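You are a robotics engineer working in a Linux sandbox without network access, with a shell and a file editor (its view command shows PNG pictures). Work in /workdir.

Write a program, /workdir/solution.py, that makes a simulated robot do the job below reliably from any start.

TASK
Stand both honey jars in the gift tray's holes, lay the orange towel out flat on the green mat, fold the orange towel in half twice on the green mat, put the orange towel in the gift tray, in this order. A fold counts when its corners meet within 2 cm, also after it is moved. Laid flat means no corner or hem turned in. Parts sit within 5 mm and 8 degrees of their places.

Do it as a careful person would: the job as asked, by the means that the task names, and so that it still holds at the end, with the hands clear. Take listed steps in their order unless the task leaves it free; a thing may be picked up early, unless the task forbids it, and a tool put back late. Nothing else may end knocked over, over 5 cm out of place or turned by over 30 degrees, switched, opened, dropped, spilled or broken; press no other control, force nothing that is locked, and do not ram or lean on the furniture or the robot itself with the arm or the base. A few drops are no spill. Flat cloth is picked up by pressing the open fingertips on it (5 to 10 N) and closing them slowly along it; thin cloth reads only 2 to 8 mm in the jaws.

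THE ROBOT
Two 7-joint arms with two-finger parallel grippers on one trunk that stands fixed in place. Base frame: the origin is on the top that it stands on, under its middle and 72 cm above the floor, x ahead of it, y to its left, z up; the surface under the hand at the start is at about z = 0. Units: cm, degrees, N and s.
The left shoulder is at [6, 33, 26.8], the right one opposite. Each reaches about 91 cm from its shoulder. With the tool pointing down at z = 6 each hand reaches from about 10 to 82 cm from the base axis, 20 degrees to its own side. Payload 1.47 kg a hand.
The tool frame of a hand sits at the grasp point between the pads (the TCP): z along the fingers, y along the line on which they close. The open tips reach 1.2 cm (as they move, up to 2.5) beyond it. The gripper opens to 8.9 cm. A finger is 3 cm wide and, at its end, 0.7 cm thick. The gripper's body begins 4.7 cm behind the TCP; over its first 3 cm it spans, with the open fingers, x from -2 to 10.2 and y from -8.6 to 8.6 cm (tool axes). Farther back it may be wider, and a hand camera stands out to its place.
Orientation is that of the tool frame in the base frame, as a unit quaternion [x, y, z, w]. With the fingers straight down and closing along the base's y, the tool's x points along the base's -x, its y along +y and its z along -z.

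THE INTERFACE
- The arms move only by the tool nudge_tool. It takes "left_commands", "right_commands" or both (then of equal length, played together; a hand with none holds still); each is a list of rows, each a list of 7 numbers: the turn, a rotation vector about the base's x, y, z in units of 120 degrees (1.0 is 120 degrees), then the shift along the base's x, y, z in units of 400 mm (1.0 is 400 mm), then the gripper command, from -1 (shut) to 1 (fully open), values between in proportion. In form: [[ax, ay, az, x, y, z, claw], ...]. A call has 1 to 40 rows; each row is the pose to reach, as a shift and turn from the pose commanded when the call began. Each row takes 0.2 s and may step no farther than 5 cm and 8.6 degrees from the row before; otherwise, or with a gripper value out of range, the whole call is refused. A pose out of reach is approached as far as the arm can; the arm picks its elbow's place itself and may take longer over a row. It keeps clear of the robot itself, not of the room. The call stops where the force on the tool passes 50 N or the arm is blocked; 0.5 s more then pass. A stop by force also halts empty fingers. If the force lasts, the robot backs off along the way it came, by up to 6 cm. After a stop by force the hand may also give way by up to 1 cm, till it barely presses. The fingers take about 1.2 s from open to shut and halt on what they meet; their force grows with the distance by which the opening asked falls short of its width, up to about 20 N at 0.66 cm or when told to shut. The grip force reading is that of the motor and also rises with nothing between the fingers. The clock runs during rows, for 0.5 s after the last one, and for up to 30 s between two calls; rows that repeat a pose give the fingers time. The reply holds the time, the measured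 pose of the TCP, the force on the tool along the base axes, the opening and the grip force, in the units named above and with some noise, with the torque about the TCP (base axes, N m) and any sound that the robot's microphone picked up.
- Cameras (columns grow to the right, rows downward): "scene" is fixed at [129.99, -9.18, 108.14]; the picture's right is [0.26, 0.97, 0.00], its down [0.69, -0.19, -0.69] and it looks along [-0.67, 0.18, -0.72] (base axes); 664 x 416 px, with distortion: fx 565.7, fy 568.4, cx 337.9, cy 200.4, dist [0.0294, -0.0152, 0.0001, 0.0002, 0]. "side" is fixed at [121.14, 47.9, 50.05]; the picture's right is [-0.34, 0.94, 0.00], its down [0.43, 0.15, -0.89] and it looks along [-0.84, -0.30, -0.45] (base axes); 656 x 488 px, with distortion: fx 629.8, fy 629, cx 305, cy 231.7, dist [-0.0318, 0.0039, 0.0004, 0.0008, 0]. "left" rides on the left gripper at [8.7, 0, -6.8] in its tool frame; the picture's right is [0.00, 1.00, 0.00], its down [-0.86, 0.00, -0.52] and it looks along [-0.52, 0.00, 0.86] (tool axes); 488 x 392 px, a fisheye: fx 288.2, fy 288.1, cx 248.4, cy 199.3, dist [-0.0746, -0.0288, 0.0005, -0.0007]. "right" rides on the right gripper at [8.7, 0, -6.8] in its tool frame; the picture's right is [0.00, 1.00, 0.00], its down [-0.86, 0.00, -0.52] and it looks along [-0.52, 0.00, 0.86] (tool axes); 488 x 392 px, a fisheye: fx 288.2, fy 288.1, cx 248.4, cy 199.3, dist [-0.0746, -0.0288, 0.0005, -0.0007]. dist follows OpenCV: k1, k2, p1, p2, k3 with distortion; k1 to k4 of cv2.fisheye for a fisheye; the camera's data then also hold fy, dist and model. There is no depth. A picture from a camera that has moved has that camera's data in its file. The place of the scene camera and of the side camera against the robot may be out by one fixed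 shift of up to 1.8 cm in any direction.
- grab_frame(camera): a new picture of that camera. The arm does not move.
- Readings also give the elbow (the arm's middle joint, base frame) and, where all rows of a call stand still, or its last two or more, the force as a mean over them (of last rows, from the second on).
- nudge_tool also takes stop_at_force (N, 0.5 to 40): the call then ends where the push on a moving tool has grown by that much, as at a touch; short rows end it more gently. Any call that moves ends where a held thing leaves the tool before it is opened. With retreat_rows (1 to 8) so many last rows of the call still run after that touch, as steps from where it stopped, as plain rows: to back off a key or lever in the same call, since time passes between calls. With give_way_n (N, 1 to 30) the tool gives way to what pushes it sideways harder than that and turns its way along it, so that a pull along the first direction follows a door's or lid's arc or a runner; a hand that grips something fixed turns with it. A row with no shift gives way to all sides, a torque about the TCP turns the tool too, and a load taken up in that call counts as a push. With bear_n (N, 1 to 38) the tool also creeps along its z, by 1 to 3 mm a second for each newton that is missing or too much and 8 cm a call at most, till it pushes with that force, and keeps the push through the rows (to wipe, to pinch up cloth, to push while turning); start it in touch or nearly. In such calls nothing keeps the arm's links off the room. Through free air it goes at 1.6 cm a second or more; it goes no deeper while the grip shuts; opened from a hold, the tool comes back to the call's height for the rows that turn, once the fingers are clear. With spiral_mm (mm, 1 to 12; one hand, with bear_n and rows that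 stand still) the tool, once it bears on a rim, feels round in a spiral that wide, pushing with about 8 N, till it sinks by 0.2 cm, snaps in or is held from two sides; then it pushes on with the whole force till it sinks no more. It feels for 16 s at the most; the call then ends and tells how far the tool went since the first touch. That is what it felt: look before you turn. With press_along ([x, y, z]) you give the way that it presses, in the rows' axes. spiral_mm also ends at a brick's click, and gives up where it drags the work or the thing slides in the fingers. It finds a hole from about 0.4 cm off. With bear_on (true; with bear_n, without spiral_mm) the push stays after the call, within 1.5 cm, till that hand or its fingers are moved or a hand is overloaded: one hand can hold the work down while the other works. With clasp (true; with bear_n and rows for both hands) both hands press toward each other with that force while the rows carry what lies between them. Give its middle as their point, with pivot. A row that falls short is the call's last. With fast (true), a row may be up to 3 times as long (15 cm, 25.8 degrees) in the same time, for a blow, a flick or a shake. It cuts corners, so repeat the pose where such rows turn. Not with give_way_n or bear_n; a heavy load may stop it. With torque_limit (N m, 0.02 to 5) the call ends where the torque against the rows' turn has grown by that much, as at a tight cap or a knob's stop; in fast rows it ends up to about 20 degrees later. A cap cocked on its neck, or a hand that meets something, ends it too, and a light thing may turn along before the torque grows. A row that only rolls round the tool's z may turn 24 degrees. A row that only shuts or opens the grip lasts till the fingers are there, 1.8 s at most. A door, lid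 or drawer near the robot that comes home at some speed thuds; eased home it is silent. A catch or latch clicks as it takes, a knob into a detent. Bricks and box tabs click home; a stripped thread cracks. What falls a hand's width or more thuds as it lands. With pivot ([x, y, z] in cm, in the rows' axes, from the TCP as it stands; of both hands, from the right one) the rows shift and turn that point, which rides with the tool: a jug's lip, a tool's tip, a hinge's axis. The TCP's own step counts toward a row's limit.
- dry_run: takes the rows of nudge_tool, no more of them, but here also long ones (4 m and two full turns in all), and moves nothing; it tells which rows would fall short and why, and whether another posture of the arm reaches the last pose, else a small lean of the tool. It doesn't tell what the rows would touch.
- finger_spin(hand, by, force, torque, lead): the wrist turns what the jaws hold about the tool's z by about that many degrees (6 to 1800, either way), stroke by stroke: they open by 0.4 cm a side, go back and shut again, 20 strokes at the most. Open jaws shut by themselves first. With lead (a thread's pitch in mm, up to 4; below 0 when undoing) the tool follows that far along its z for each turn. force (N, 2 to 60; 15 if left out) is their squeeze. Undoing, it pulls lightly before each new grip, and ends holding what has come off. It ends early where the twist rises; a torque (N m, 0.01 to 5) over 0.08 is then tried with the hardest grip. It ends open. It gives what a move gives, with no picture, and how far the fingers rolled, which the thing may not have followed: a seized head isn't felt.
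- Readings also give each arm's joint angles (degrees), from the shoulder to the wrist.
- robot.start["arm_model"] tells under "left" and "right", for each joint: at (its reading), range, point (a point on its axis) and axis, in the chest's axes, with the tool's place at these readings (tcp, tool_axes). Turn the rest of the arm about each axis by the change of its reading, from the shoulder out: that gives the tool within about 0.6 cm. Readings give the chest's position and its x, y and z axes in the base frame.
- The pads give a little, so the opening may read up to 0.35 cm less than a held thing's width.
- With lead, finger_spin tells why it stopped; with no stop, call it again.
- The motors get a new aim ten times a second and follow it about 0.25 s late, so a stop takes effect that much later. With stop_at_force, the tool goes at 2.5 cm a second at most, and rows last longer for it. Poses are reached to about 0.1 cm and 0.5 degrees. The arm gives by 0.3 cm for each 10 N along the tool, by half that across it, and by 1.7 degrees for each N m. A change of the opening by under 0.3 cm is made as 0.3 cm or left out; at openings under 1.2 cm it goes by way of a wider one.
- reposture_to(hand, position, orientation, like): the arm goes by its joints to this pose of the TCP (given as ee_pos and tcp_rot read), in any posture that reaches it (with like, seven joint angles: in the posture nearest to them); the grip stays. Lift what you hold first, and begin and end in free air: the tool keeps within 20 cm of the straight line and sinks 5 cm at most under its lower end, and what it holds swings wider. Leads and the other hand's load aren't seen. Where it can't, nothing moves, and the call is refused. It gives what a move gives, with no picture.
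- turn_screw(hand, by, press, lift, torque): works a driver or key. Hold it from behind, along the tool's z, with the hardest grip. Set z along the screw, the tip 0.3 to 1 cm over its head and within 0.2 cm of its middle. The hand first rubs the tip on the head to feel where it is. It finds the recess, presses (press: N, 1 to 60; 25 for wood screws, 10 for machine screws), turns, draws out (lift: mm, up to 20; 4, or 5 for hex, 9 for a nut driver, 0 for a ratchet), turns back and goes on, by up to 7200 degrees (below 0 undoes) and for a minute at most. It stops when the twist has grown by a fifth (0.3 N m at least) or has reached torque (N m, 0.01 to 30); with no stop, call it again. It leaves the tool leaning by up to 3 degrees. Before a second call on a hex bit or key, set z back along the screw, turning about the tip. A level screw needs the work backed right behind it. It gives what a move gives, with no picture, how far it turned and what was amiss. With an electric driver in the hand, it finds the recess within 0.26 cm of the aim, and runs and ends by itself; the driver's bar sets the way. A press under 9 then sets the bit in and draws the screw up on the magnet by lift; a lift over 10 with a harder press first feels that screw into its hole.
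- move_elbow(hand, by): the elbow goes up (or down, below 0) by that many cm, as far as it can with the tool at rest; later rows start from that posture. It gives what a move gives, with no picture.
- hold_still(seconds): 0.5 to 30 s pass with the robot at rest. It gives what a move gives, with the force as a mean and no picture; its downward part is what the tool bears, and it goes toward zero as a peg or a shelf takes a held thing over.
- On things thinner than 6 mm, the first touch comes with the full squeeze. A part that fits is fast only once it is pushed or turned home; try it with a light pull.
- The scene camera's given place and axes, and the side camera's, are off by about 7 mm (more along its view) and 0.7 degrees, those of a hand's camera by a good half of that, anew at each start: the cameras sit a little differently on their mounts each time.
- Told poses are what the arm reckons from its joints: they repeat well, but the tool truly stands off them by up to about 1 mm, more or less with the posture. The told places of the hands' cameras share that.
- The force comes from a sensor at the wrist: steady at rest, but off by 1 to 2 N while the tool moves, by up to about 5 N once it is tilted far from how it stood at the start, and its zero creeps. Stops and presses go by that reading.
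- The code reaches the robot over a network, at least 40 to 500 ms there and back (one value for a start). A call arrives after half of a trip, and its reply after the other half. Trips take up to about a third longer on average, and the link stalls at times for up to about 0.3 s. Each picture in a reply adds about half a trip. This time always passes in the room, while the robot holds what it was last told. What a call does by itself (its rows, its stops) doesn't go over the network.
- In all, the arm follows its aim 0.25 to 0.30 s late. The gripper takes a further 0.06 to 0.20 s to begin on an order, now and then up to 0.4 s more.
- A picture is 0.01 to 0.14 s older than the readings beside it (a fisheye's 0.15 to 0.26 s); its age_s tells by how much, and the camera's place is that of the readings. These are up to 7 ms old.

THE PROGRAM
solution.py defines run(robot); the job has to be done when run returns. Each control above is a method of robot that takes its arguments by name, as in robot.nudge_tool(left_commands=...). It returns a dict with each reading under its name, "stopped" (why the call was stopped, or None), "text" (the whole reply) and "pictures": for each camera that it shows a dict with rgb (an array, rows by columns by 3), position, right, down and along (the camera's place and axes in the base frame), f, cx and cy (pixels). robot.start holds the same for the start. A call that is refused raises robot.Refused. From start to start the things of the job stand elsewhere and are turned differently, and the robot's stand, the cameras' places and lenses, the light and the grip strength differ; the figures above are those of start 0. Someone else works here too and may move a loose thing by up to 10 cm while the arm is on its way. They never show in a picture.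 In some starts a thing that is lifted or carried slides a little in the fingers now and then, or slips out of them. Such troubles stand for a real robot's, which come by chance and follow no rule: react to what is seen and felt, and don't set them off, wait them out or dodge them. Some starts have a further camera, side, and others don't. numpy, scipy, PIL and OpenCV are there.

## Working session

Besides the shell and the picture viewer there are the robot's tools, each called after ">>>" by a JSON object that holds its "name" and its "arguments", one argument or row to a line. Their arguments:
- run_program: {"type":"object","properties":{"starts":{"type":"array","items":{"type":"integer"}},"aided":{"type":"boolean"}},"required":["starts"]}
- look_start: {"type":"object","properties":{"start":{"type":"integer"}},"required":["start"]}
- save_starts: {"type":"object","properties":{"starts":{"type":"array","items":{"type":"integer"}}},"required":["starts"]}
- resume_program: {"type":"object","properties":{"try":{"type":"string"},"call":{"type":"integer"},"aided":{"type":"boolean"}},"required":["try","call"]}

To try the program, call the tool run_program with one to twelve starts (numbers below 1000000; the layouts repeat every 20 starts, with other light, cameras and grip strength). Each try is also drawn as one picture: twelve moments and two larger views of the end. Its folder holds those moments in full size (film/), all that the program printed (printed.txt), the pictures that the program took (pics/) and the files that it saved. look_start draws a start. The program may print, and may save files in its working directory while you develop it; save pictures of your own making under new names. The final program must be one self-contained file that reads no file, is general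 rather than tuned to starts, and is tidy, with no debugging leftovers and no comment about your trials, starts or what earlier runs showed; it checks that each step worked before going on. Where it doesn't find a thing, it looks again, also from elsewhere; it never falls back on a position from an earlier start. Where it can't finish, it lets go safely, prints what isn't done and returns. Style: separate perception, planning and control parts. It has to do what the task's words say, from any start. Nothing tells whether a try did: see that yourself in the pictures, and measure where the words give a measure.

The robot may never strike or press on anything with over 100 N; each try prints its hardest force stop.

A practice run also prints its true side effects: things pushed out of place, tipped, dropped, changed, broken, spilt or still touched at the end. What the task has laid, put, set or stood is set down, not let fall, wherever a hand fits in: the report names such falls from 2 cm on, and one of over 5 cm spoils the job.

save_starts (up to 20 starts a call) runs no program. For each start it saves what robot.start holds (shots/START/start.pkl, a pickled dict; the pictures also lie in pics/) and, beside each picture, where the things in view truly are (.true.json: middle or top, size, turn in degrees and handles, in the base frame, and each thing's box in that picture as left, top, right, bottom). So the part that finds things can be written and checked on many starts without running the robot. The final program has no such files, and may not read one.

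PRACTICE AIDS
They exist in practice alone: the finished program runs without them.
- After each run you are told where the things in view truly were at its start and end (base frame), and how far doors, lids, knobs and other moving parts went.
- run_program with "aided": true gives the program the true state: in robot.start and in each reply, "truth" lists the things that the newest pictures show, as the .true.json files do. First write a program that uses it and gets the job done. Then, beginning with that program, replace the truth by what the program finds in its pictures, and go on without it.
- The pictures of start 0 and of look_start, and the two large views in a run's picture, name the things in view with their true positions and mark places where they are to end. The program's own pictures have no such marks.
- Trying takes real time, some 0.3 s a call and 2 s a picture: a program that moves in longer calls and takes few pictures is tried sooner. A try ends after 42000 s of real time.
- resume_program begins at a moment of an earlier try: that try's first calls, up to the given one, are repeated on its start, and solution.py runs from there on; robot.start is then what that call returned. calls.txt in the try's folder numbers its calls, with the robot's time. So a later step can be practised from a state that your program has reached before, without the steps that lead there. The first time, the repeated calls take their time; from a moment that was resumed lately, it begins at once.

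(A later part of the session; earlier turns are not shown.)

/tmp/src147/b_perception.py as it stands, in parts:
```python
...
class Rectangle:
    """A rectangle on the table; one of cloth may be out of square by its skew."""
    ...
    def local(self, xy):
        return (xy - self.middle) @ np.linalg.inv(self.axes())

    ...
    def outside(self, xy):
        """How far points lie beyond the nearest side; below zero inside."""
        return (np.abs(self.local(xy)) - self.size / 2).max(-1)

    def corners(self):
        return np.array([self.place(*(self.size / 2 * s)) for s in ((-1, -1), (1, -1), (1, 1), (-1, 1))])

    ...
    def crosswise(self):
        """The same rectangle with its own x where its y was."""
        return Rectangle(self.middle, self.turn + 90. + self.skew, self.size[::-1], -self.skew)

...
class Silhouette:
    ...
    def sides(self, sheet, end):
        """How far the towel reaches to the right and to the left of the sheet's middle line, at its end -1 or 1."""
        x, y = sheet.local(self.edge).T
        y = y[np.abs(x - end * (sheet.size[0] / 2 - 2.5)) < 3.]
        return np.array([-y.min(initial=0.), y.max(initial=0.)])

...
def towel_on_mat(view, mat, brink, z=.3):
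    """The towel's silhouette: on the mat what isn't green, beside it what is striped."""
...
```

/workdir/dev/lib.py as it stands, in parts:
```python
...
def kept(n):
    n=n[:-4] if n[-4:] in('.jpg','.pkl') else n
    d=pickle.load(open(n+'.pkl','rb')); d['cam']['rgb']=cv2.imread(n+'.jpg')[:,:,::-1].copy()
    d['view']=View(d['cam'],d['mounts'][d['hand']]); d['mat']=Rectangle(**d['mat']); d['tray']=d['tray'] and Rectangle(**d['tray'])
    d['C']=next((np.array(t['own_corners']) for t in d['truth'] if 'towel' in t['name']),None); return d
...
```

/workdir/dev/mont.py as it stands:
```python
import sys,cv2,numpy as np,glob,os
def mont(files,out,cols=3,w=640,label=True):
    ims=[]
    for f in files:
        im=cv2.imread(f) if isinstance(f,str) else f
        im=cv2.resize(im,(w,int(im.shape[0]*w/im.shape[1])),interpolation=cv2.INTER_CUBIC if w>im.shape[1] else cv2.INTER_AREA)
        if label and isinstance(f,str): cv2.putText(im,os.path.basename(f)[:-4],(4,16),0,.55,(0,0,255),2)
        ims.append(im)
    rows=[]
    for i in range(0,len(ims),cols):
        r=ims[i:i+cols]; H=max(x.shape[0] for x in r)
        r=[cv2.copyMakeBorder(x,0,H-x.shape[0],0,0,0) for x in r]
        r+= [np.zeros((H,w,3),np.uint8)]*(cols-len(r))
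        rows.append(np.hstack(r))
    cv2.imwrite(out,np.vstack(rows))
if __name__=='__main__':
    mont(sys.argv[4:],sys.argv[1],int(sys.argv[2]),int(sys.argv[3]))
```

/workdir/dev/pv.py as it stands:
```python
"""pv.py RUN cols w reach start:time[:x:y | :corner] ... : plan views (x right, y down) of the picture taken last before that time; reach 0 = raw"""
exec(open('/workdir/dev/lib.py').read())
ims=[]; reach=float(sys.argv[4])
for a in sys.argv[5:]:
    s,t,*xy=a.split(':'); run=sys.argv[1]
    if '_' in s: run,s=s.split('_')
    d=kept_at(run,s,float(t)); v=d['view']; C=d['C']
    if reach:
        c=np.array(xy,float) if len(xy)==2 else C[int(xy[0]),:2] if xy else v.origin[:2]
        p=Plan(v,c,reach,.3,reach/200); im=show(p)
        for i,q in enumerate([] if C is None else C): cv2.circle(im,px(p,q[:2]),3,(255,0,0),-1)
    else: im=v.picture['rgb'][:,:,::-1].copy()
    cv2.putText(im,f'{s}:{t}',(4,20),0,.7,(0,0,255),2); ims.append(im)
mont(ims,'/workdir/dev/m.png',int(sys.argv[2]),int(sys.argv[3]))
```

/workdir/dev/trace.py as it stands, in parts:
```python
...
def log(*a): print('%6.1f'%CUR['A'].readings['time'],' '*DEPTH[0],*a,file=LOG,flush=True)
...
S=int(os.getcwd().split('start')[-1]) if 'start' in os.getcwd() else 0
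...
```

```bash
cd /workdir; python3 dev/dg.py 149; python3 dev/t47.py 149; python3 dev/fd.py 149
```

```text
320 !!move_jar:(left hand): the held thing left the tool@92 E tr S47 S36 i i [FLAT f0.3 m0.0,0.3,0.3,0.3]@440 FOLD FOLD FOLD_TWICE !!pack:the corners of the folds do not meet@839 
    !!trail:the towel is not where it should be@949 
    tr tr tr !!take_long_hem:the fingers are empty@1147
321 !!take_jar:the jar is not in the fingers@89 tr S47 S40 i [FLAT f0.4 m0.1,0.3,0.5,0.4]@392 FOLD FOLD FOLD_TWICE PACK
322 tr S47 S40 i [FLAT f0.4 m0.3,0.2,0.5,0.3]@340 FOLD !!lift_middle:the towel does not come up evenly@468 
    tr tr S47 S39 i i [FLAT f0.5 m0.5,0.5,0.4,0.4]@799 FOLD FOLD !!fold_twice:the corners of the folds do not meet@1093
323 tr S47 S40 i [FLAT f0.5 m0.4,0.4,0.5,0.2]@368 FOLD FOLD FOLD_TWICE PACK
325 !!take_jar:the jar is not in the fingers@68 tr S47 S40 i i [FLAT f0.6 m0.5,0.1,0.3,0.3]@455 FOLD FOLD !!fold_twice:the corners of the folds do not meet@824 
    tr S47 S38 i [FLAT f0.4 m0.3,0.3,0.3,0.2]@1099 FOLD FOLD !!fold_twice:the corners of the folds do not meet@1440
327 tr S47 S38 i i [FLAT f0.7 m0.5,0.3,1.5,0.5]@344 FOLD FOLD FOLD_TWICE PACK
329 tr S47 S40 i [FLAT f0.5 m0.1,0.2,0.5,0.5]@348 FOLD !!lift_middle:the towel does not come up evenly@470 
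    S42 S38 !!spread:the towel is not where it should be@624 
    tr S47 S40 i [FLAT f0.5 m0.3,0.4,0.6,0.1]@855 FOLD !!lift_middle:the towel does not come up evenly@984 
    tr tr tr tr !!take_long_hem:the hands do not get opposite corners@1219
331 !!move_jar:(left hand): the held thing left the tool@58 tr S42 S40 !!spread:the towel is not where it should be@315 
    tr S47 S38 i [FLAT f0.4 m0.1,0.3,0.2,0.3]@528 FOLD FOLD FOLD_TWICE PACK
333 !!move_jar:(left hand): the held thing left the tool@98 tr E S46 S35 !!spread:the towel did not open out@368 
    tr S37 tr S41 S38 i i [NF 31x43 f0.9 m0.2,1.2,0.3,0.1]@741 S38 FLIP38(.28/.16) i [FLAT f0.8 m0.4,0.4,0.4,0.4]@884 FOLD FOLD FOLD_TWICE PACK
334 tr S47 S40 i [FLAT f0.5 m0.6,0.3,0.3,0.4]@318 FOLD FOLD FOLD_TWICE PACK
336 tr S47 S38 i i i i [NF 32x43 f4.9 m0.6,0.3,3.1,6.5]@394 E S33 FLIP33(.24/.20) [FLAT f0.4 m0.2,0.2,0.8,0.1]@540 FOLD !!lift_middle:the towel does not come up evenly@636 
    tr tr S46 S37 [NF 31x43 f1.0 m0.9,0.2,1.3,0.3]@904 S37 FLIP37(.24/.31) [FLAT f0.9 m0.8,0.4,1.3,0.6]@1028 FOLD FOLD !!fold_twice:the corners of the folds do not meet@1323
338 !!move_jar:(left hand): the held thing left the tool@62 tr S45 S38 i i [FLAT f0.4 m0.1,0.0,0.4,0.4]@417 FOLD FOLD FOLD_TWICE PACK
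149_336 c0 f-1 nl0 sk 0.2 1.19 0.51 | c 0.10 in 2.0 2.1 | c 0.10 in 2.1 2.6 !! D25.7
149_333 c1 f-1 nl0 sk 0.6 0.32 0.52 | c-0.10 in 1.9 2.2 | c 0.45 in 1.9 3.1 fold D2.8
149_322 c0 f 1 nl1 sk 0.6 0.43 0.28 | c 0.10 in 1.9 2.2 | c-0.10 in 2.2 2.4 !! D27.1
149_325 c0 f 1 nl1 sk 0.2 0.41 0.43 | c 0.35 in 1.8 2.2 | c-0.10 in 1.9 3.0 fold D2.8
149_325 c1 f 1 nl1 sk 0.3 0.67 0.43 | c 0.35 in 1.7 2.3 | c-0.10 in 1.8 3.2 fold D2.6
149_320 c0 f 1 nl1 sk 0.4 0.48 0.44 | c 0.20 in 2.0 2.1 | c-0.20 in 2.1 3.2 fold D2.5
149_338 c0 f 1 nl1 sk 0.4 0.40 0.44 | c 0.40 in 1.9 2.2 | c-0.05 in 1.9 3.3 fold D2.4
149_334 c0 f 1 nl1 sk 0.4 0.40 0.47 | c 0.25 in 1.6 2.2 | c-0.10 in 2.7 3.1 fold D1.4
149_321 c0 f 1 nl1 sk 0.5 0.42 0.49 | c-0.10 in 2.1 1.9 | c-0.35 in 2.2 3.1 fold D2.6
149_327 c0 f 1 nl1 sk 0.4 0.41 0.49 | c 0.25 in 1.8 2.4 | c 0.05 in 1.9 2.7 fold D1.2
149_331 c1 f 1 nl1 sk 1.1 0.43 0.59 | c 0.10 in 2.2 2.2 | c-0.15 in 2.3 3.1 fold D2.5
149_323 c0 f 1 nl1 sk 0.4 0.40 0.76 | c 0.40 in 1.7 2.5 | c-0.10 in 1.8 3.4 fold D1.6
149_329 c2 f 1 nl1 sk 0.6 0.27 1.11 | c 0.20 in 2.0 1.9 | c-0.20 in 2.2 2.7 !! D28.8
149_329 c0 f 1 nl1 sk 0.2 0.41 1.19 | c 0.30 in 2.1 2.1 | c-0.35 in 2.1 2.6 !! D26.2
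149_336 c1 f 1 nl3 sk 0.4 0.37 0.41 | c 0.15 in 1.9 2.0 | c-0.25 in 1.9 3.1 fold D3.3
149_322 c1 f 1 nl3 sk 0.8 0.37 0.47 | c 0.05 in 2.1 2.8 | c-0.25 in 2.2 3.1 fold D2.6
320  458 F1 1.0 >0.7 o0.01 o0.02 w0.48/0.44 F2 2.5 pr1.4 h1.0(1.4) [1.3] pr1.1 [1.1] | clamp tray1.0 [2.1] pr0.9 [1.8] pr0.8 [1.7] pr0.9 [1.6] pr0.9 [1.6] !! ack the corners of the folds do not meet
321  409 F1 0.6 >0.7 o-0.02 o-0.03 w0.42/0.49 F2 2.6 pr1.8 h0.9(1.7) [1.6] pr1.2 [1.3] | clamp tray1.0 [1.2] DONE 1.0
322  356 F1 0.5 >0.4 o0.01 o-0.03 w0.43/0.28 !! middle the towel does not come up evenly
322  799 F1 0.3 >0.5 o-0.00 o-0.01 w0.37/0.47 F2 2.6 pr1.9 h1.0(2.0) [2.0] pr1.4 [1.5] pr5.5 [2.3] pr1.7 [2.0] pr1.8 [2.0] !! ice the corners of the folds do not meet
323  386 F1 1.0 >1.0 o-0.10 o-0.28 w0.40/0.76 F2 1.6 pr1.4 h1.7(1.6) h1.2(1.4) [1.2] | clamp tray1.3 [1.2] DONE 1.3
325  473 F1 0.5 >0.5 o0.13 o-0.33 w0.41/0.43 F2 2.8 pr2.0 h1.1(2.0) h0.6(2.0) [1.9] pr1.9 [1.7] pr1.7 [1.7] pr1.7 [1.7] pr1.8 [1.6] !! ice the corners of the folds do not meet
325 1118 F1 0.8 >0.6 o0.14 o-0.36 w0.67/0.43 F2 2.6 pr1.6 h1.1(1.5) [2.0] pr6.2 [2.3] pr1.3 [1.9] pr1.3 [2.0] pr1.3 [2.0] !! ice the corners of the folds do not meet
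327  376 F1 0.4 >0.3 o0.04 o-0.09 w0.41/0.49 F2 1.2 pr1.1 h0.9(1.1) [1.2] | clamp tray0.9 [1.0] DONE 0.9
329  366 F1 0.9 >1.0 o-0.01 o-0.12 w0.41/1.19 !! middle the towel does not come up evenly
329  873 F1 0.5 >0.5 o-0.02 o-0.11 w0.27/1.11 !! middle the towel does not come up evenly
331  528 F1 0.6 >0.4 o0.03 o0.05 w0.43/0.59 F2 2.5 pr1.9 h1.0(1.9) [2.0] pr1.4 [1.5] pr1.3 [1.4] | clamp tray1.0 [1.1] DONE 1.0
333  901 F1 2.3 >2.2 o0.12 o-0.13 w0.32/0.52 F2 2.8 pr2.1 h0.2(2.2) [1.8] pr1.8 [1.4] | clamp tray1.8 [1.1] DONE 1.8
334  336 F1 0.8 >1.0 o0.02 o0.00 w0.40/0.47 F2 1.4 pr1.2 h1.3(1.3) h1.1(1.2) [1.0] | clamp tray1.1 [1.2] DONE 1.1
336  540 F1 3.0 >0.7 o0.09 o-0.07 w1.19/0.51 !! middle the towel does not come up evenly
336 1044 F1 1.0 >0.6 o0.08 o-0.04 w0.37/0.41 F2 3.3 pr2.8 h1.0(2.8) [2.8] pr2.7 [2.8] pr2.6 [2.8] pr2.6 [2.7] pr2.5 [2.6] !! ice the corners of the folds do not meet
338  435 F1 0.8 >0.8 o-0.07 o-0.15 w0.40/0.44 F2 2.4 pr1.5 h0.9(1.5) [1.5] pr1.3 [1.4] | clamp tray1.2 [1.1] DONE 1.2
```

```bash
cd /workdir; f(){ awk -v a=$2 -v b=$3 '$1>=a && $1<=b' runs/149_start$1/log.txt | grep -E "stroke|shortfall|flaw|rectangle|smooth_corners" | sed -E 's/ r\[[^]]*\] w[0-9.]+//; s/ d\[.*//' | cut -c1-170; echo; }; f 320 720 770; f 325 1325 1400; f 322 1000 1065; f 325 790 825; f 336 1300 1325
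```

```text
 741.4   rectangle R([47.1 48.5] 5.6 [18.5 16.3] 1.0)
 741.4   rectangle R([47.7 48.5] 5.6 [19.5 16.3] -2.0)
 741.4   shortfall 1.03 0.42
 741.4   shortfall 0.61 -14.43
 741.4   flaw 1.19
 753.0    stroke  l[39.7,50.8,8.6] w7.47 C[[38.9,40.1,0.6],[38.3,40.3,1.3],[38.6,39.7,1.3],[38.8,39.8,1.1]] o0.22 top5.2
 764.4    stroke  l[40.1,46.0,8.6] w7.96 C[[39.0,39.9,0.6],[38.3,40.0,1.2],[38.7,39.4,1.2],[38.9,39.5,1.0]] o0.22 top5.2
 766.9   rectangle R([47.1 48.3] 6.2 [18.4 16.2] 1.2)
 766.9   rectangle R([47.6 48.3] 6.2 [19.5 16.2] -1.4)
 766.9   shortfall 0.72 0.67
 766.9   shortfall 0.51 -14.64
 766.9   flaw 1.10

1334.6   rectangle R([39.3 -2. ] 1.3 [22.2 16.3] -1.9)
1334.6   shortfall 1.22 0.34
1334.6   shortfall 0.35 1.07
1334.6   flaw 1.07
1346.4    stroke  l[30.1,0.7,8.0] w7.51 C[[29.5,-10.0,0.1],[28.5,-9.7,0.7],[29.3,-10.6,1.0],[29.1,-10.3,0.3]] o0.26 top2.4
1357.8    stroke  l[30.1,-4.0,8.0] w7.99 C[[29.5,-10.6,0.1],[28.5,-10.4,6.2],[29.7,-10.7,2.2],[29.2,-10.9,0.2]] o0.25 top6.6
1360.5   rectangle R([39.1 -2.4] 4.3 [21.9 16.4] -0.1)
1360.5   shortfall 1.82 -0.14
1360.5   shortfall 0.29 1.16
1360.5   flaw 0.96
1372.5    stroke  l[29.9,-0.1,8.1] w7.49 C[[29.5,-10.5,0.1],[28.8,-10.1,0.9],[29.4,-11.1,1.3],[29.2,-10.9,0.3]] o0.26 top2.5
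1383.5    stroke  l[30.2,-4.9,8.0] w7.97 C[[29.6,-10.6,0.1],[28.8,-10.3,0.9],[29.5,-11.3,1.2],[29.3,-11.0,0.3]] o0.26 top2.5
1386.3   rectangle R([39.1 -2.5] 4.5 [21.9 16.4] -1.2)
1386.3   shortfall 1.20 0.56
1386.3   shortfall 0.38 1.23
1386.3   flaw 1.00
1399.5    stroke  l[30.0,-0.1,8.0] w7.49 C[[29.7,-10.8,0.1],[29.0,-10.6,0.9],[29.6,-11.5,1.2],[29.4,-11.2,0.3]] o0.26 top2.5

1000.6   rectangle R([39.3 -1.8] 1.5 [22.1 16. ] -0.5)
1000.6   shortfall 1.63 -0.32
1000.6   shortfall 0.48 0.57
1000.6   flaw 0.76
1011.9    stroke  l[30.1,0.8,8.0] w7.47 C[[29.2,-10.0,1.1],[29.3,-9.8,0.7],[29.0,-9.6,0.1],[28.5,-8.7,0.6]] o0.26 top2.6
1021.8    stroke  l[30.3,-4.0,8.0] w8.00 C[[29.3,-10.5,1.0],[29.4,-10.2,0.7],[29.1,-10.0,0.1],[28.6,-9.3,0.7]] o0.26 top2.6
1024.3   rectangle R([39.4 -2. ] 2.8 [22. 16.] -1.1)
1024.3   shortfall 1.24 0.14
1024.3   shortfall 0.48 0.57
1024.3   flaw 0.59
1035.2    stroke  l[30.3,0.4,8.0] w7.47 C[[29.3,-10.5,1.0],[29.5,-10.2,0.7],[29.2,-10.1,0.1],[28.7,-9.4,0.6]] o0.26 top2.6
1045.4    stroke  l[30.4,-4.4,8.0] w7.97 C[[29.8,-11.6,1.0],[29.9,-11.3,0.7],[29.6,-11.2,0.1],[28.8,-10.5,5.5]] o0.26 top6.6
1047.8   rectangle R([39.3 -2.5] 5.3 [22.  16.3] -0.0)
1047.8   shortfall 2.01 -0.24
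1047.8   shortfall 0.45 0.73
1047.8   flaw 0.76
1058.0    stroke  l[30.0,-0.4,8.0] w7.47 C[[29.6,-11.3,1.1],[29.8,-11.1,0.7],[29.5,-10.9,0.1],[28.9,-9.7,0.3]] o0.27 top2.2

 795.7    stroke  l[30.3,-5.1,8.0] w7.97 C[[30.9,-11.7,0.1],[29.3,-11.4,0.5],[30.1,-12.1,0.7],[30.9,-12.1,0.4]] o0.27 top2.4
 798.4   rectangle R([39.3 -3.1] 7.5 [22.1 16.3] -1.5)
 798.4   shortfall 1.01 0.60
 798.4   shortfall 0.42 0.61
 798.4   flaw 0.87
 810.5    stroke  l[30.0,-1.3,8.0] w7.32 C[[31.2,-12.2,0.1],[29.6,-11.9,0.6],[30.4,-12.6,0.7],[31.2,-12.5,0.3]] o0.27 top2.4
 821.7    stroke  l[30.6,-6.1,8.0] w8.04 C[[31.3,-12.6,0.1],[29.7,-12.3,0.5],[30.6,-13.0,0.7],[31.4,-12.9,0.4]] o0.27 top2.4
 824.4   rectangle R([39.4 -3.5] 10.1 [22.2 16.2] -1.6)
 824.4   shortfall 1.05 0.74
 824.4   shortfall 0.41 0.60
 824.4   flaw 0.83

1301.0   rectangle R([30.4  5.8] 16.7 [22.1 16.6] -0.9)
1301.0   shortfall 1.16 0.97
1301.0   shortfall 0.40 2.59
1301.0   flaw 0.57
1311.0    stroke  l[20.9,6.2,7.9] w7.48 C[[23.0,-5.3,0.9],[24.5,-4.8,0.4],[23.9,-4.4,0.3],[21.9,-4.2,0.6]] o0.28 top2.0
1320.8    stroke  l[22.1,1.5,7.9] w7.99 C[[23.5,-6.0,0.9],[24.9,-5.4,0.4],[24.4,-5.0,0.3],[22.4,-5.0,0.6]] o0.28 top2.0
1323.2   rectangle R([30.7  5.3] 19.8 [22.1 16.6] -0.9)
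1323.2   shortfall 1.15 0.95
1323.2   shortfall 0.33 2.47
1323.2   flaw 0.55
```

```bash
cd /workdir; python3 dev/pv.py 149 3 460 15 320:742:47:48 320:839:47:48 325:1335 325:825 322:1025 333:1200:42:48; grep -E "let_go|take_spine" runs/149_start320/log.txt | awk '$1>700 && $1<745' | cut -c1-250; cat dev/t41.py
```

```text
 725.3   take_spine  l[41.9,11.6,6.4] w0.39 r[50.9,-11.2,22.2] w3.96 C[[33.3,0.1,0.1],[32.7,0.7,0.6],[33.0,-0.4,0.8],[33.1,-0.2,0.6]] o0.20 top9.0 d[1.0,1.2,0.3,0.6,0.9,1.0] m[42.9,6.2]
 735.5   let_go  l[46.5,53.4,10.6] w2.99 r[51.0,-11.1,22.2] w3.96 C[[38.9,40.1,0.6],[38.2,40.5,1.2],[38.6,39.7,1.3],[38.8,39.8,1.1]] o0.22 top5.2 d[1.0,0.9,0.3,0.6,0.9,0.9] m[47.4,48.2]
exec(open('/workdir/dev/lib.py').read())
import re
from itertools import combinations
for f in sorted(glob.glob('/workdir/runs/1[34]*_start*/log.txt')):
    DD=[json.loads(l) for l in open(f.replace('log.txt','data.jsonl'))]
    L=open(f).read().split('\n'); rows=[]
    for i,l in enumerate(L):
        if ' shortfall ' in l and ' shortfall ' in L[i-2] and i+1<len(L) and ' flaw ' in L[i+1]:
            t=float(l.split()[0]); sf=[float(x) for x in L[i-2].split()[2:]+l.split()[2:]]
            d=[d for d in DD if d['tag']=='rect' and d['t']<=t+.1][-1]
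            if d['R'][1]>30 or not d['C']: continue
            C=np.array(d['C']); D=max(np.linalg.norm(a-b) for a,b in combinations(C,2))
            R=Rectangle(np.array(d['R'][:2]),d['R'][2],np.array(d['R'][3:5]),d['R'][5])
            rows.append((t,D,np.ptp(C,axis=0),sf,d,R))
    for j,(t,D,p,sf,d,R) in enumerate(rows):
        if j+1<len(rows) and rows[j+1][0]<t+40: continue
        k=kept(d['pic']); S=towel_on_mat(k['view'],k['mat'],k['brink'],.6)
        a=S.sides(R.crosswise(),-1); b=S.sides(R.crosswise(),1)
        print(f.split('/')[3],'%5.0f D%.1f'%(t,D),p.round(1),'sf%.2f f%.2f P%.2f'%(max(sf),d['flaw'],np.hypot(max(sf),1.5*d['flaw'])),R.size.round(1),'sk%.1f'%R.skew,'len open %.1f spine %.1f'%(a.sum(),b.sum()))
```

View /workdir/dev/m.png

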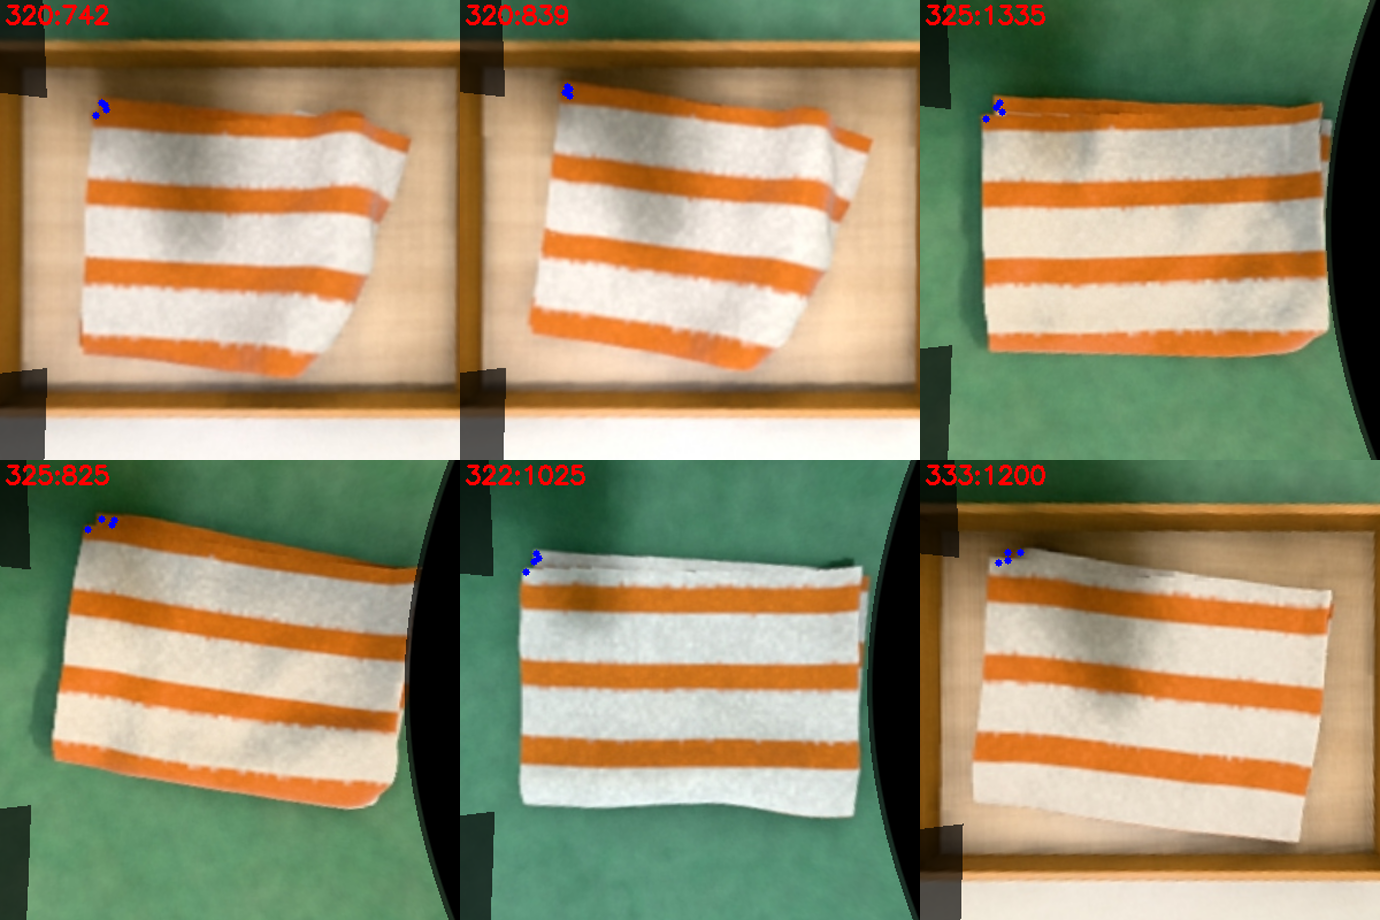

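```bash
cd /workdir; cat dev/lib.py; cat > dev/t48.py <<'E'
exec(open('/workdir/dev/lib.py').read())
import re
from itertools import combinations
out=[]
for f in sorted(glob.glob('/workdir/runs/1[345]*_start*/log.txt')):
    DD=[json.loads(l) for l in open(f.replace('log.txt','data.jsonl'))]
    L=open(f).read().split('\n')
    for i,l in enumerate(L):
        if ' shortfall ' in l and ' shortfall ' in L[i-2] and i+1<len(L) and ' flaw ' in L[i+1]:
            t=float(l.split()[0]); sf=[float(x) for x in L[i-2].split()[2:]+l.split()[2:]]
            d=[d for d in DD if d['tag']=='rect' and d['t']<=t+.1][-1]
            if d['R'][1]>30 or not d['C']: continue
            C=np.array(d['C']); D=max(np.linalg.norm(a-b) for a,b in combinations(C,2))
            R=Rectangle(np.array(d['R'][:2]),d['R'][2],np.array(d['R'][3:5]),d['R'][5])
            k=kept(d['pic']); S=towel_on_mat(k['view'],k['mat'],k['brink'],.6)
            a=S.sides(R.crosswise(),-1); b=S.sides(R.crosswise(),1); loc=R.local(S.edge); o=np.abs(R.outside(S.edge))
            fo=o[loc[:,0]<0].max(); fc=o[np.linalg.norm(S.edge-R.corners()[2],axis=1)>4].max(); p=np.r_[np.ptp(R.local(C[:,:2]),axis=0),np.ptp(C[:,2])]
            out.append(dict(s=f.split('/')[3],t=t,D=D,p=p,sf=sf,flaw=d['flaw'],fo=fo,fc=fc,size=R.size,skew=R.skew,lo=a.sum(),ls=b.sum()))
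pickle.dump(out,open('/tmp/pk.pkl','wb'))
for d in out: print(d['s'].replace('start',''),'%4.0f D%.1f'%(d['t'],d['D']),'(%.1f %.1f %.1f)'%tuple(d['p']),'sf %.1f %.1f|%.1f %.1f'%tuple(d['sf']),'f %.1f %.1f %.1f'%(d['flaw'],d['fc'],d['fo']),'len %.1f %.1f'%(d['lo'],d['ls']))
E
python3 dev/t48.py
```

```text
import glob,json,sys,os,time
for f in ('a_head','b_perception','c_planning','d_control'):
    if os.path.exists(f'/workdir/src/{f}.py'): exec(open(f'/workdir/src/{f}.py').read())
sys.path.insert(0,'/workdir/dev')
from mont import mont
def load(path):
    d=json.load(open(path[:-4]+'.json')); d['rgb']=cv2.imread(path)[:,:,::-1].copy(); return d
def truth(s):
    T=[]
    for f in glob.glob(f'/workdir/shots/{s%20}/pics/*.true.json'): T+=json.load(open(f))['things']
    g=lambda n,k:[np.array(x) for x in {tuple(t[k][:2]) for t in T if n in t['name'] and k in t}]
    return dict(mat=g('mat','top')[0],jars=g('jar','centre'),tray=g('tray','centre')[0],heap=g('towel','centre')[0])
def show(plan): 
    im=np.uint8(np.clip(plan.rgb,0,255))[:,:,::-1].copy(); im[~plan.seen]//=3; return im
def px(plan,xy): return tuple(np.round((np.array(xy)-plan.first)/plan.cell).astype(int).tolist())
np.set_printoptions(precision=2,suppress=True,linewidth=200)

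import pickle
def kept(n):
    n=n[:-4] if n[-4:] in('.jpg','.pkl') else n
    d=pickle.load(open(n+'.pkl','rb')); d['cam']['rgb']=cv2.imread(n+'.jpg')[:,:,::-1].copy()
    d['view']=View(d['cam'],d['mounts'][d['hand']]); d['mat']=Rectangle(**d['mat']); d['tray']=d['tray'] and Rectangle(**d['tray'])
    d['C']=next((np.array(t['own_corners']) for t in d['truth'] if 'towel' in t['name']),None); return d
def kept_at(run,s,t): return kept(max(f for f in glob.glob(f'/workdir/keep/{run}_start{s}/*.jpg') if float(os.path.basename(f)[:-4])<=t+1.))
def ray(v,p):
    d=(np.array(p,float)-v.centre)/v.focus; off=np.linalg.norm(d); A=np.linspace(0,1.2,240); return unit(np.r_[d/off*np.tan(np.interp(off,v.bend(A),A)),1.]@v.axes)
def tri(*vp):
    M=[np.eye(3)-np.outer(ray(v,p),ray(v,p)) for v,p in vp]; x=np.linalg.solve(sum(M),sum(m@v.origin for m,(v,p) in zip(M,vp))); return x,np.linalg.norm(M[0]@(x-vp[0][0].origin))
138_181  717 D2.3 (1.1 2.1 0.5) sf 2.0 1.7|0.7 0.6 f 0.5 0.5 0.4 len 22.1 21.8
138_181  741 D2.3 (1.1 2.1 0.5) sf 1.9 2.0|0.7 0.5 f 0.6 0.6 0.5 len 21.5 21.9
138_181  766 D2.3 (1.1 2.0 0.5) sf 1.9 2.0|0.7 0.5 f 0.6 0.6 0.6 len 20.2 22.0
138_183 1152 D2.7 (1.9 1.9 1.3) sf 1.7 -0.3|0.3 0.6 f 1.0 1.0 1.0 len 23.4 22.1
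138_183 1178 D2.4 (1.8 1.6 1.2) sf 1.3 -0.0|0.3 0.7 f 0.9 0.9 0.9 len 23.2 22.0
138_183 1204 D2.1 (1.5 1.4 1.4) sf 1.1 0.3|0.4 0.7 f 0.9 0.9 0.9 len 23.1 21.9
138_184  975 D2.3 (1.9 1.5 1.0) sf 1.4 0.3|0.4 1.0 f 1.2 1.2 1.2 len 23.0 21.6
138_184  998 D2.1 (1.7 1.2 0.9) sf 1.2 0.7|0.4 1.0 f 1.0 1.0 1.0 len 22.5 21.7
138_184 1021 D1.9 (1.5 1.1 1.0) sf 1.1 0.7|0.4 1.0 f 0.9 0.9 0.9 len 22.4 21.9
138_186  548 D1.3 (0.6 1.1 0.8) sf 1.2 0.4|0.3 0.8 f 0.5 0.5 0.5 len 22.2 21.9
138_186  572 D1.3 (0.7 1.1 0.8) sf 1.1 0.6|0.3 0.8 f 0.5 0.5 0.5 len 22.3 22.0
138_190  696 D2.1 (1.1 1.6 1.3) sf 1.4 0.2|0.3 0.8 f 0.5 0.5 0.5 len 22.9 21.9
138_190  719 D1.5 (0.8 1.1 1.1) sf 1.1 0.5|0.3 0.7 f 0.5 0.5 0.4 len 22.5 21.8
138_194  537 D1.6 (1.3 1.1 0.6) sf 1.2 0.4|0.4 1.1 f 0.9 0.9 0.9 len 22.5 22.0
138_194  564 D2.0 (0.7 1.6 1.1) sf 1.9 0.0|0.3 1.1 f 0.6 0.6 0.6 len 21.5 22.3
138_194  591 D1.3 (0.6 1.0 0.9) sf 1.2 0.5|0.4 1.2 f 0.5 0.5 0.5 len 21.6 22.2
138_196  564 D1.0 (0.6 0.8 0.9) sf 0.7 0.9|0.1 0.9 f 0.2 0.3 0.2 len 22.1 21.9
138_197  538 D1.3 (0.6 1.1 0.9) sf 1.2 0.4|0.4 0.7 f 0.5 0.5 0.5 len 22.2 21.8
138_197  562 D1.2 (0.6 1.0 1.0) sf 1.1 0.5|0.4 0.7 f 0.4 0.4 0.4 len 22.1 21.7
138_198  599 D1.4 (0.4 0.7 1.2) sf 0.6 1.3|0.1 0.7 f 0.3 0.3 0.3 len 21.7 21.9
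138_198  624 D1.3 (0.4 0.7 1.1) sf 0.6 1.4|0.1 0.6 f 0.3 0.3 0.3 len 20.6 21.9
139_200  578 D1.2 (0.3 0.6 1.2) sf 0.6 0.9|0.1 0.7 f 0.3 0.2 0.2 len 21.4 21.9
139_201  549 D1.5 (1.0 1.0 1.1) sf 1.0 0.2|0.2 0.9 f 0.3 0.3 0.3 len 22.4 21.9
139_202  860 D1.5 (0.7 1.2 0.9) sf 0.8 1.1|0.4 0.6 f 0.7 0.7 0.7 len 21.9 21.6
139_202  885 D1.5 (0.7 1.2 0.9) sf 0.8 1.2|0.4 0.6 f 0.5 0.3 0.3 len 20.9 21.6
139_205  527 D1.1 (0.8 0.8 0.7) sf 0.8 0.6|1.0 -0.5 f 0.5 0.5 0.4 len 22.7 21.7
139_207  746 D2.1 (0.5 1.1 1.9) sf 0.4 0.9|0.3 0.4 f 0.4 0.4 0.4 len 22.4 22.0
139_209  605 D2.2 (1.5 1.9 0.8) sf 1.8 0.1|0.3 0.9 f 0.7 0.7 0.7 len 22.9 22.2
139_209  633 D2.0 (1.3 1.7 0.8) sf 1.6 0.4|0.3 0.8 f 0.7 0.7 0.7 len 22.7 22.1
139_209  657 D1.5 (1.1 1.4 0.7) sf 1.3 0.6|0.3 0.8 f 0.6 0.6 0.6 len 22.6 22.1
139_209 2098 D1.9 (0.4 1.4 1.7) sf 1.5 0.4|0.5 0.6 f 0.3 0.3 0.2 len 21.9 22.0
139_209 2124 D2.0 (0.5 1.4 1.8) sf 1.4 0.6|0.5 0.6 f 0.3 0.3 0.2 len 21.7 21.9
139_211  788 D1.6 (1.1 1.4 0.9) sf 1.3 0.4|0.3 1.0 f 0.4 0.4 0.4 len 22.7 21.9
139_211  813 D1.3 (0.9 1.1 0.9) sf 1.1 0.5|0.3 0.9 f 0.6 0.6 0.3 len 22.4 21.7
139_213  498 D1.4 (1.0 1.1 0.8) sf 1.3 -0.1|0.5 1.0 f 0.5 0.5 0.5 len 22.5 21.8
139_213  520 D1.3 (1.0 1.0 0.7) sf 1.2 0.2|0.5 0.9 f 0.6 0.6 0.6 len 22.3 21.8
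139_213 2003 D3.4 (2.9 1.9 1.3) sf 1.6 -0.0|0.3 1.4 f 1.5 1.5 1.3 len 24.0 22.5
139_213 2025 D3.3 (2.8 1.7 1.4) sf 1.5 0.3|0.4 1.4 f 1.2 1.2 1.2 len 23.7 22.4
139_213 2048 D3.3 (2.7 1.7 1.6) sf 1.4 0.3|0.4 1.4 f 1.1 1.1 1.1 len 23.2 22.2
139_214  518 D1.1 (0.3 0.8 0.9) sf 0.8 1.3|0.2 0.7 f 0.3 0.2 0.2 len 21.8 22.0
139_214  542 D1.0 (0.2 0.8 0.9) sf 0.7 1.3|0.2 0.7 f 0.3 0.2 0.2 len 20.7 22.0
139_217  600 D1.1 (0.7 0.8 0.4) sf 0.5 0.9|0.2 0.4 f 0.3 0.3 0.3 len 21.7 22.0
139_219  496 D1.1 (0.8 0.8 0.8) sf 0.5 1.1|0.3 0.7 f 0.3 0.3 0.3 len 22.1 21.8
141_203  576 D1.3 (0.7 1.0 0.9) sf 1.1 0.6|0.3 0.6 f 0.4 0.4 0.4 len 22.2 21.9
141_204 1090 D2.6 (1.8 2.1 0.7) sf 1.7 -0.1|0.3 1.0 f 0.9 0.9 0.9 len 23.3 22.2
141_204 1113 D2.3 (1.6 1.8 0.7) sf 1.4 0.2|0.3 1.0 f 0.8 0.8 0.8 len 23.0 22.1
141_204 1136 D2.0 (1.4 1.6 0.8) sf 1.1 0.3|0.4 0.9 f 0.7 0.7 0.7 len 22.8 22.0
141_204 1761 D2.4 (1.6 1.6 1.5) sf 1.4 0.1|0.5 0.8 f 1.0 1.0 1.0 len 22.9 21.9
141_204 1783 D2.1 (1.3 1.4 1.6) sf 1.2 0.1|0.5 0.8 f 0.8 0.8 0.8 len 22.8 22.0
141_204 1807 D2.0 (1.2 1.3 1.6) sf 1.2 0.3|0.5 0.8 f 0.7 0.7 0.7 len 22.4 21.9
141_208  960 D0.7 (0.5 0.5 0.6) sf 0.5 0.8|0.4 0.5 f 0.4 0.4 0.4 len 22.6 21.9
141_210 1008 D2.7 (1.3 2.4 0.3) sf 0.7 1.4|0.3 0.9 f 0.6 0.5 0.5 len 22.3 21.9
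141_210 1031 D2.8 (1.4 2.4 0.6) sf 0.4 1.8|0.3 1.0 f 0.5 0.5 0.5 len 22.5 21.9
141_210 1054 D2.8 (1.4 2.4 0.6) sf 0.1 2.1|0.3 0.9 f 0.7 0.7 0.7 len 22.8 21.9
141_215  913 D2.1 (1.4 1.7 0.7) sf 1.5 0.0|0.3 0.2 f 1.0 1.0 1.0 len 22.7 21.8
141_215  937 D1.6 (1.0 1.3 0.7) sf 1.1 0.5|0.3 0.2 f 0.7 0.7 0.7 len 22.4 21.7
141_218  680 D1.6 (0.8 1.5 0.4) sf 1.4 0.1|0.4 0.6 f 0.5 0.5 0.5 len 22.1 21.9
141_218  705 D0.8 (0.5 0.7 0.3) sf 1.0 0.5|0.3 0.5 f 0.5 0.5 0.5 len 21.6 21.8
141_229  763 D1.6 (0.5 1.2 1.1) sf 1.4 -0.1|0.6 0.3 f 0.4 0.4 0.4 len 22.2 21.8
141_229  787 D1.4 (0.5 1.0 1.0) sf 1.3 0.2|0.6 0.3 f 0.5 0.5 0.5 len 22.2 21.8
141_236 1061 D1.1 (1.0 0.8 0.4) sf 0.6 1.0|0.2 0.7 f 0.6 0.6 0.6 len 22.2 22.2
141_236 1088 D1.2 (1.1 0.8 0.5) sf 0.6 1.1|0.2 0.6 f 0.5 0.5 0.5 len 22.1 22.1
144_241  578 D1.4 (1.0 1.2 0.6) sf 1.2 0.4|0.3 0.8 f 0.8 0.8 0.8 len 22.6 21.9
144_241  603 D1.4 (0.9 1.2 0.6) sf 1.1 0.6|0.3 0.8 f 0.7 0.7 0.7 len 22.3 21.8
144_244  741 D1.5 (1.1 1.2 0.6) sf 1.2 0.6|0.3 1.2 f 0.7 0.7 0.7 len 22.6 22.0
144_244  764 D1.4 (1.1 1.1 0.6) sf 1.1 0.7|0.3 1.1 f 0.7 0.7 0.7 len 22.5 22.0
144_244  785 D1.4 (1.1 1.0 0.6) sf 1.1 0.7|0.3 1.1 f 0.7 0.7 0.7 len 22.2 22.0
144_246  663 D1.1 (0.4 0.9 0.7) sf 1.2 0.7|0.2 1.1 f 0.5 0.5 0.5 len 22.2 21.9
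144_246  686 D1.0 (0.4 0.9 0.6) sf 1.1 0.9|0.2 1.1 f 0.5 0.5 0.5 len 21.7 21.8
144_247  593 D1.0 (0.2 0.7 0.9) sf 0.7 0.8|0.2 0.6 f 0.3 0.2 0.2 len 22.0 21.8
144_248  534 D2.7 (1.5 2.3 0.6) sf 2.2 0.8|0.5 1.2 f 1.1 1.1 1.1 len 22.7 22.3
144_248  558 D1.9 (1.2 1.6 0.7) sf 1.6 1.2|0.5 1.2 f 0.9 1.0 1.0 len 22.3 22.1
144_248  581 D1.9 (1.2 1.6 0.7) sf 1.6 1.2|0.3 1.0 f 1.0 1.0 1.0 len 21.1 22.1
144_248  606 D1.9 (1.2 1.5 0.7) sf 1.5 1.2|0.4 1.0 f 1.0 1.0 1.0 len 20.6 22.1
144_248  630 D1.9 (1.2 1.5 0.7) sf 1.5 1.3|0.4 1.1 f 0.9 0.9 0.9 len 20.4 22.1
144_248 1286 D1.3 (0.9 0.9 0.7) sf 0.9 0.5|0.3 0.9 f 0.6 0.6 0.6 len 22.3 22.0
144_249  650 D1.2 (0.6 1.1 0.9) sf 1.1 0.5|0.2 0.8 f 0.4 0.4 0.4 len 22.3 21.8
144_250  603 D1.2 (0.6 1.2 0.7) sf 1.5 -0.1|0.4 0.1 f 0.3 0.3 0.3 len 22.0 21.7
144_250  626 D1.0 (0.4 1.0 0.7) sf 1.3 0.0|0.4 0.1 f 0.2 0.2 0.2 len 21.9 21.6
144_252  591 D1.2 (0.7 0.9 0.8) sf 1.0 0.2|0.3 0.6 f 0.4 0.4 0.4 len 22.3 21.8
144_253  968 D2.1 (0.8 1.8 1.1) sf 1.7 0.2|0.6 0.8 f 0.9 0.9 0.9 len 22.3 22.3
144_253  990 D2.1 (0.9 1.8 1.1) sf 1.7 0.3|0.5 0.8 f 0.9 0.9 0.9 len 21.2 22.4
144_253 1012 D1.9 (0.7 1.6 1.1) sf 1.6 0.5|0.4 0.7 f 0.9 0.9 0.9 len 20.6 22.3
144_253 1036 D2.1 (0.7 1.8 1.1) sf 1.6 0.4|0.5 0.6 f 0.9 0.9 0.9 len 20.4 22.3
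144_253 1059 D2.0 (0.6 1.7 1.1) sf 1.5 0.5|0.5 0.6 f 0.8 0.8 0.8 len 19.6 22.2
144_256  523 D1.4 (1.1 1.2 0.5) sf 0.6 1.0|0.5 0.9 f 0.5 0.5 0.5 len 22.0 22.2
145_260  860 D2.5 (2.3 1.2 0.9) sf 1.0 0.1|0.3 1.2 f 1.0 1.0 1.0 len 23.0 22.3
145_260  882 D2.3 (2.2 0.9 0.8) sf 0.8 0.3|0.3 1.1 f 0.8 0.8 0.8 len 22.6 22.0
145_260  907 D2.4 (2.2 0.9 0.9) sf 0.9 0.3|0.3 1.1 f 0.8 0.8 0.8 len 22.7 22.2
145_260  930 D2.4 (2.2 0.9 0.8) sf 0.8 0.4|0.3 1.1 f 0.7 0.7 0.7 len 22.8 22.3
145_267  956 D1.3 (0.7 1.1 0.8) sf 1.2 0.7|0.4 0.8 f 0.8 0.8 0.8 len 22.6 21.8
145_267  983 D1.2 (0.7 1.0 0.7) sf 1.1 0.7|0.4 0.7 f 0.7 0.6 0.6 len 22.3 21.8
145_267 1008 D1.2 (0.6 1.1 0.7) sf 1.1 0.7|0.4 0.7 f 0.6 0.6 0.6 len 22.2 21.8
146_281  929 D1.2 (0.3 1.2 0.8) sf 1.5 0.1|0.6 0.6 f 0.3 0.2 0.2 len 22.0 21.8
146_281  953 D1.1 (0.3 1.0 0.8) sf 1.3 0.4|0.6 0.6 f 0.3 0.3 0.2 len 22.0 21.8
146_283  704 D2.5 (1.4 2.0 1.1) sf 1.7 -0.1|0.4 0.6 f 0.9 0.9 0.9 len 23.1 22.1
146_283  730 D2.1 (1.2 1.7 1.2) sf 1.4 0.1|0.4 0.6 f 0.8 0.8 0.8 len 23.0 22.0
146_283  756 D1.9 (1.0 1.4 1.2) sf 1.2 0.3|0.4 0.6 f 0.7 0.7 0.7 len 22.8 21.9
146_283  781 D1.7 (0.9 1.3 1.2) sf 1.1 0.3|0.4 0.5 f 0.6 0.6 0.6 len 22.6 21.9
146_296  780 D1.6 (0.8 1.4 0.8) sf 1.3 0.6|0.3 0.8 f 0.8 0.8 0.8 len 22.4 22.0
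146_296  806 D1.5 (0.8 1.3 0.7) sf 1.2 0.7|0.3 0.8 f 0.8 0.8 0.8 len 22.1 21.9
146_296  828 D1.4 (0.8 1.3 0.7) sf 1.1 0.7|0.3 0.7 f 0.7 0.7 0.7 len 22.1 22.0
146_296  851 D1.4 (0.7 1.2 0.7) sf 1.1 0.8|0.3 0.7 f 0.7 0.7 0.7 len 21.7 21.9
146_296  873 D1.3 (0.7 1.1 0.6) sf 1.1 0.8|0.2 0.7 f 0.6 0.6 0.6 len 21.3 22.0
146_297  729 D1.4 (0.8 1.2 0.6) sf 1.3 0.5|0.4 1.0 f 0.5 0.5 0.5 len 22.4 21.9
146_297  754 D1.1 (0.7 1.0 0.5) sf 1.1 0.7|0.4 1.0 f 0.6 0.6 0.6 len 22.2 22.0
146_316  762 D1.4 (1.1 1.1 0.8) sf 1.1 0.4|0.3 1.0 f 0.8 0.8 0.7 len 22.7 21.9
146_316  786 D1.4 (1.1 1.2 0.8) sf 1.1 0.8|0.4 1.0 f 0.7 0.7 0.7 len 22.6 22.0
146_316  809 D1.4 (1.1 1.1 0.8) sf 1.0 0.8|0.4 1.0 f 0.7 0.7 0.7 len 22.1 22.0
149_320  654 D1.4 (1.0 1.1 0.8) sf 1.2 0.3|0.3 0.7 f 0.4 0.4 0.4 len 22.5 21.9
149_320  677 D1.1 (0.8 1.0 0.7) sf 1.0 0.6|0.3 0.7 f 0.3 0.3 0.3 len 22.3 21.9
149_321  596 D1.7 (1.2 1.4 0.6) sf 1.3 0.3|0.3 0.9 f 0.7 0.7 0.7 len 22.5 21.9
149_321  618 D1.2 (0.9 1.0 0.5) sf 1.1 0.6|0.3 0.9 f 0.6 0.6 0.6 len 22.3 21.8
149_322 1001 D2.0 (1.0 1.7 1.1) sf 1.6 -0.3|0.5 0.6 f 0.8 0.8 0.8 len 22.7 22.1
149_322 1024 D1.4 (0.8 1.2 0.9) sf 1.2 0.1|0.5 0.6 f 0.6 0.6 0.6 len 22.5 21.9
149_322 1048 D2.3 (0.9 2.1 0.9) sf 2.0 -0.2|0.5 0.7 f 0.8 0.8 0.8 len 22.6 22.0
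149_322 1070 D1.7 (0.9 1.6 0.9) sf 1.6 0.1|0.5 0.7 f 0.8 0.8 0.8 len 22.6 22.0
149_322 1094 D1.8 (1.1 1.5 0.9) sf 1.4 0.2|0.5 0.7 f 1.0 1.0 1.0 len 22.7 21.9
149_323  634 D1.4 (0.6 1.2 0.9) sf 1.1 0.5|0.3 0.7 f 0.3 0.2 0.2 len 22.0 21.9
149_325  722 D2.0 (1.6 1.1 0.6) sf 1.3 0.3|0.4 0.7 f 1.0 1.0 0.9 len 23.1 22.3
149_325  748 D1.9 (1.6 1.1 0.6) sf 1.1 0.5|0.4 0.7 f 0.8 0.7 0.7 len 22.5 22.3
149_325  773 D1.7 (1.5 0.9 0.6) sf 1.0 0.6|0.4 0.7 f 0.9 0.7 0.7 len 22.0 22.3
149_325  798 D1.7 (1.6 0.9 0.6) sf 1.0 0.6|0.4 0.6 f 0.9 0.7 0.7 len 22.0 22.3
149_325  824 D1.8 (1.6 0.9 0.6) sf 1.1 0.7|0.4 0.6 f 0.8 0.7 0.7 len 21.7 22.4
149_325 1335 D1.5 (1.1 1.1 1.1) sf 1.2 0.3|0.3 1.1 f 1.1 0.7 0.7 len 22.6 22.3
149_325 1360 D1.8 (0.4 1.3 1.8) sf 1.8 -0.1|0.3 1.2 f 1.0 0.8 0.4 len 22.3 22.2
149_325 1386 D1.3 (0.8 1.1 1.1) sf 1.2 0.6|0.4 1.2 f 1.0 0.6 0.6 len 22.4 22.3
149_325 1414 D1.3 (0.8 1.0 1.1) sf 1.1 0.7|0.4 1.3 f 1.1 0.5 0.5 len 21.9 22.2
149_325 1441 D1.3 (0.9 1.0 1.0) sf 1.1 0.6|0.4 1.3 f 1.0 0.7 0.7 len 21.8 22.3
149_327  566 D1.1 (0.5 0.9 0.7) sf 1.0 0.9|0.2 0.3 f 0.5 0.3 0.3 len 22.1 21.6
149_331  719 D1.9 (1.1 1.5 0.9) sf 1.5 0.1|0.5 1.0 f 0.8 0.8 0.8 len 22.7 22.0
149_331  743 D1.4 (0.8 1.2 0.7) sf 1.1 0.4|0.5 1.1 f 0.7 0.7 0.7 len 22.4 21.9
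149_331  765 D1.3 (0.7 1.1 0.6) sf 1.0 0.5|0.5 1.0 f 0.6 0.6 0.6 len 22.0 21.9
149_333 1099 D2.2 (1.8 1.3 0.2) sf 1.1 0.1|0.3 0.7 f 0.9 0.9 0.9 len 22.8 22.4
149_333 1123 D1.8 (1.5 1.1 0.2) sf 0.9 0.4|0.3 0.6 f 0.8 0.8 0.8 len 22.6 22.3
149_334  555 D1.2 (0.6 0.9 1.0) sf 0.9 0.3|0.2 0.7 f 0.3 0.2 0.2 len 21.2 21.6
149_336 1232 D2.8 (2.3 1.6 0.8) sf 1.4 0.7|0.5 2.4 f 0.9 0.9 0.9 len 22.2 22.5
149_336 1255 D2.7 (2.3 1.4 0.6) sf 1.3 0.8|0.5 2.4 f 1.0 1.0 1.0 len 21.9 22.6
149_336 1279 D2.6 (2.3 1.2 0.7) sf 1.2 1.0|0.4 2.6 f 0.6 0.6 0.6 len 21.5 22.4
149_336 1301 D2.6 (2.2 1.3 0.7) sf 1.2 1.0|0.4 2.6 f 0.6 0.6 0.6 len 21.4 22.4
149_336 1323 D2.5 (2.2 1.3 0.6) sf 1.1 0.9|0.3 2.5 f 0.5 0.5 0.5 len 20.7 22.3
149_338  632 D1.5 (1.0 1.3 0.8) sf 1.3 0.3|0.3 0.6 f 0.6 0.6 0.6 len 22.3 21.8
149_338  654 D1.3 (0.9 1.2 0.8) sf 1.1 0.4|0.3 0.6 f 0.5 0.5 0.5 len 22.2 21.8
```

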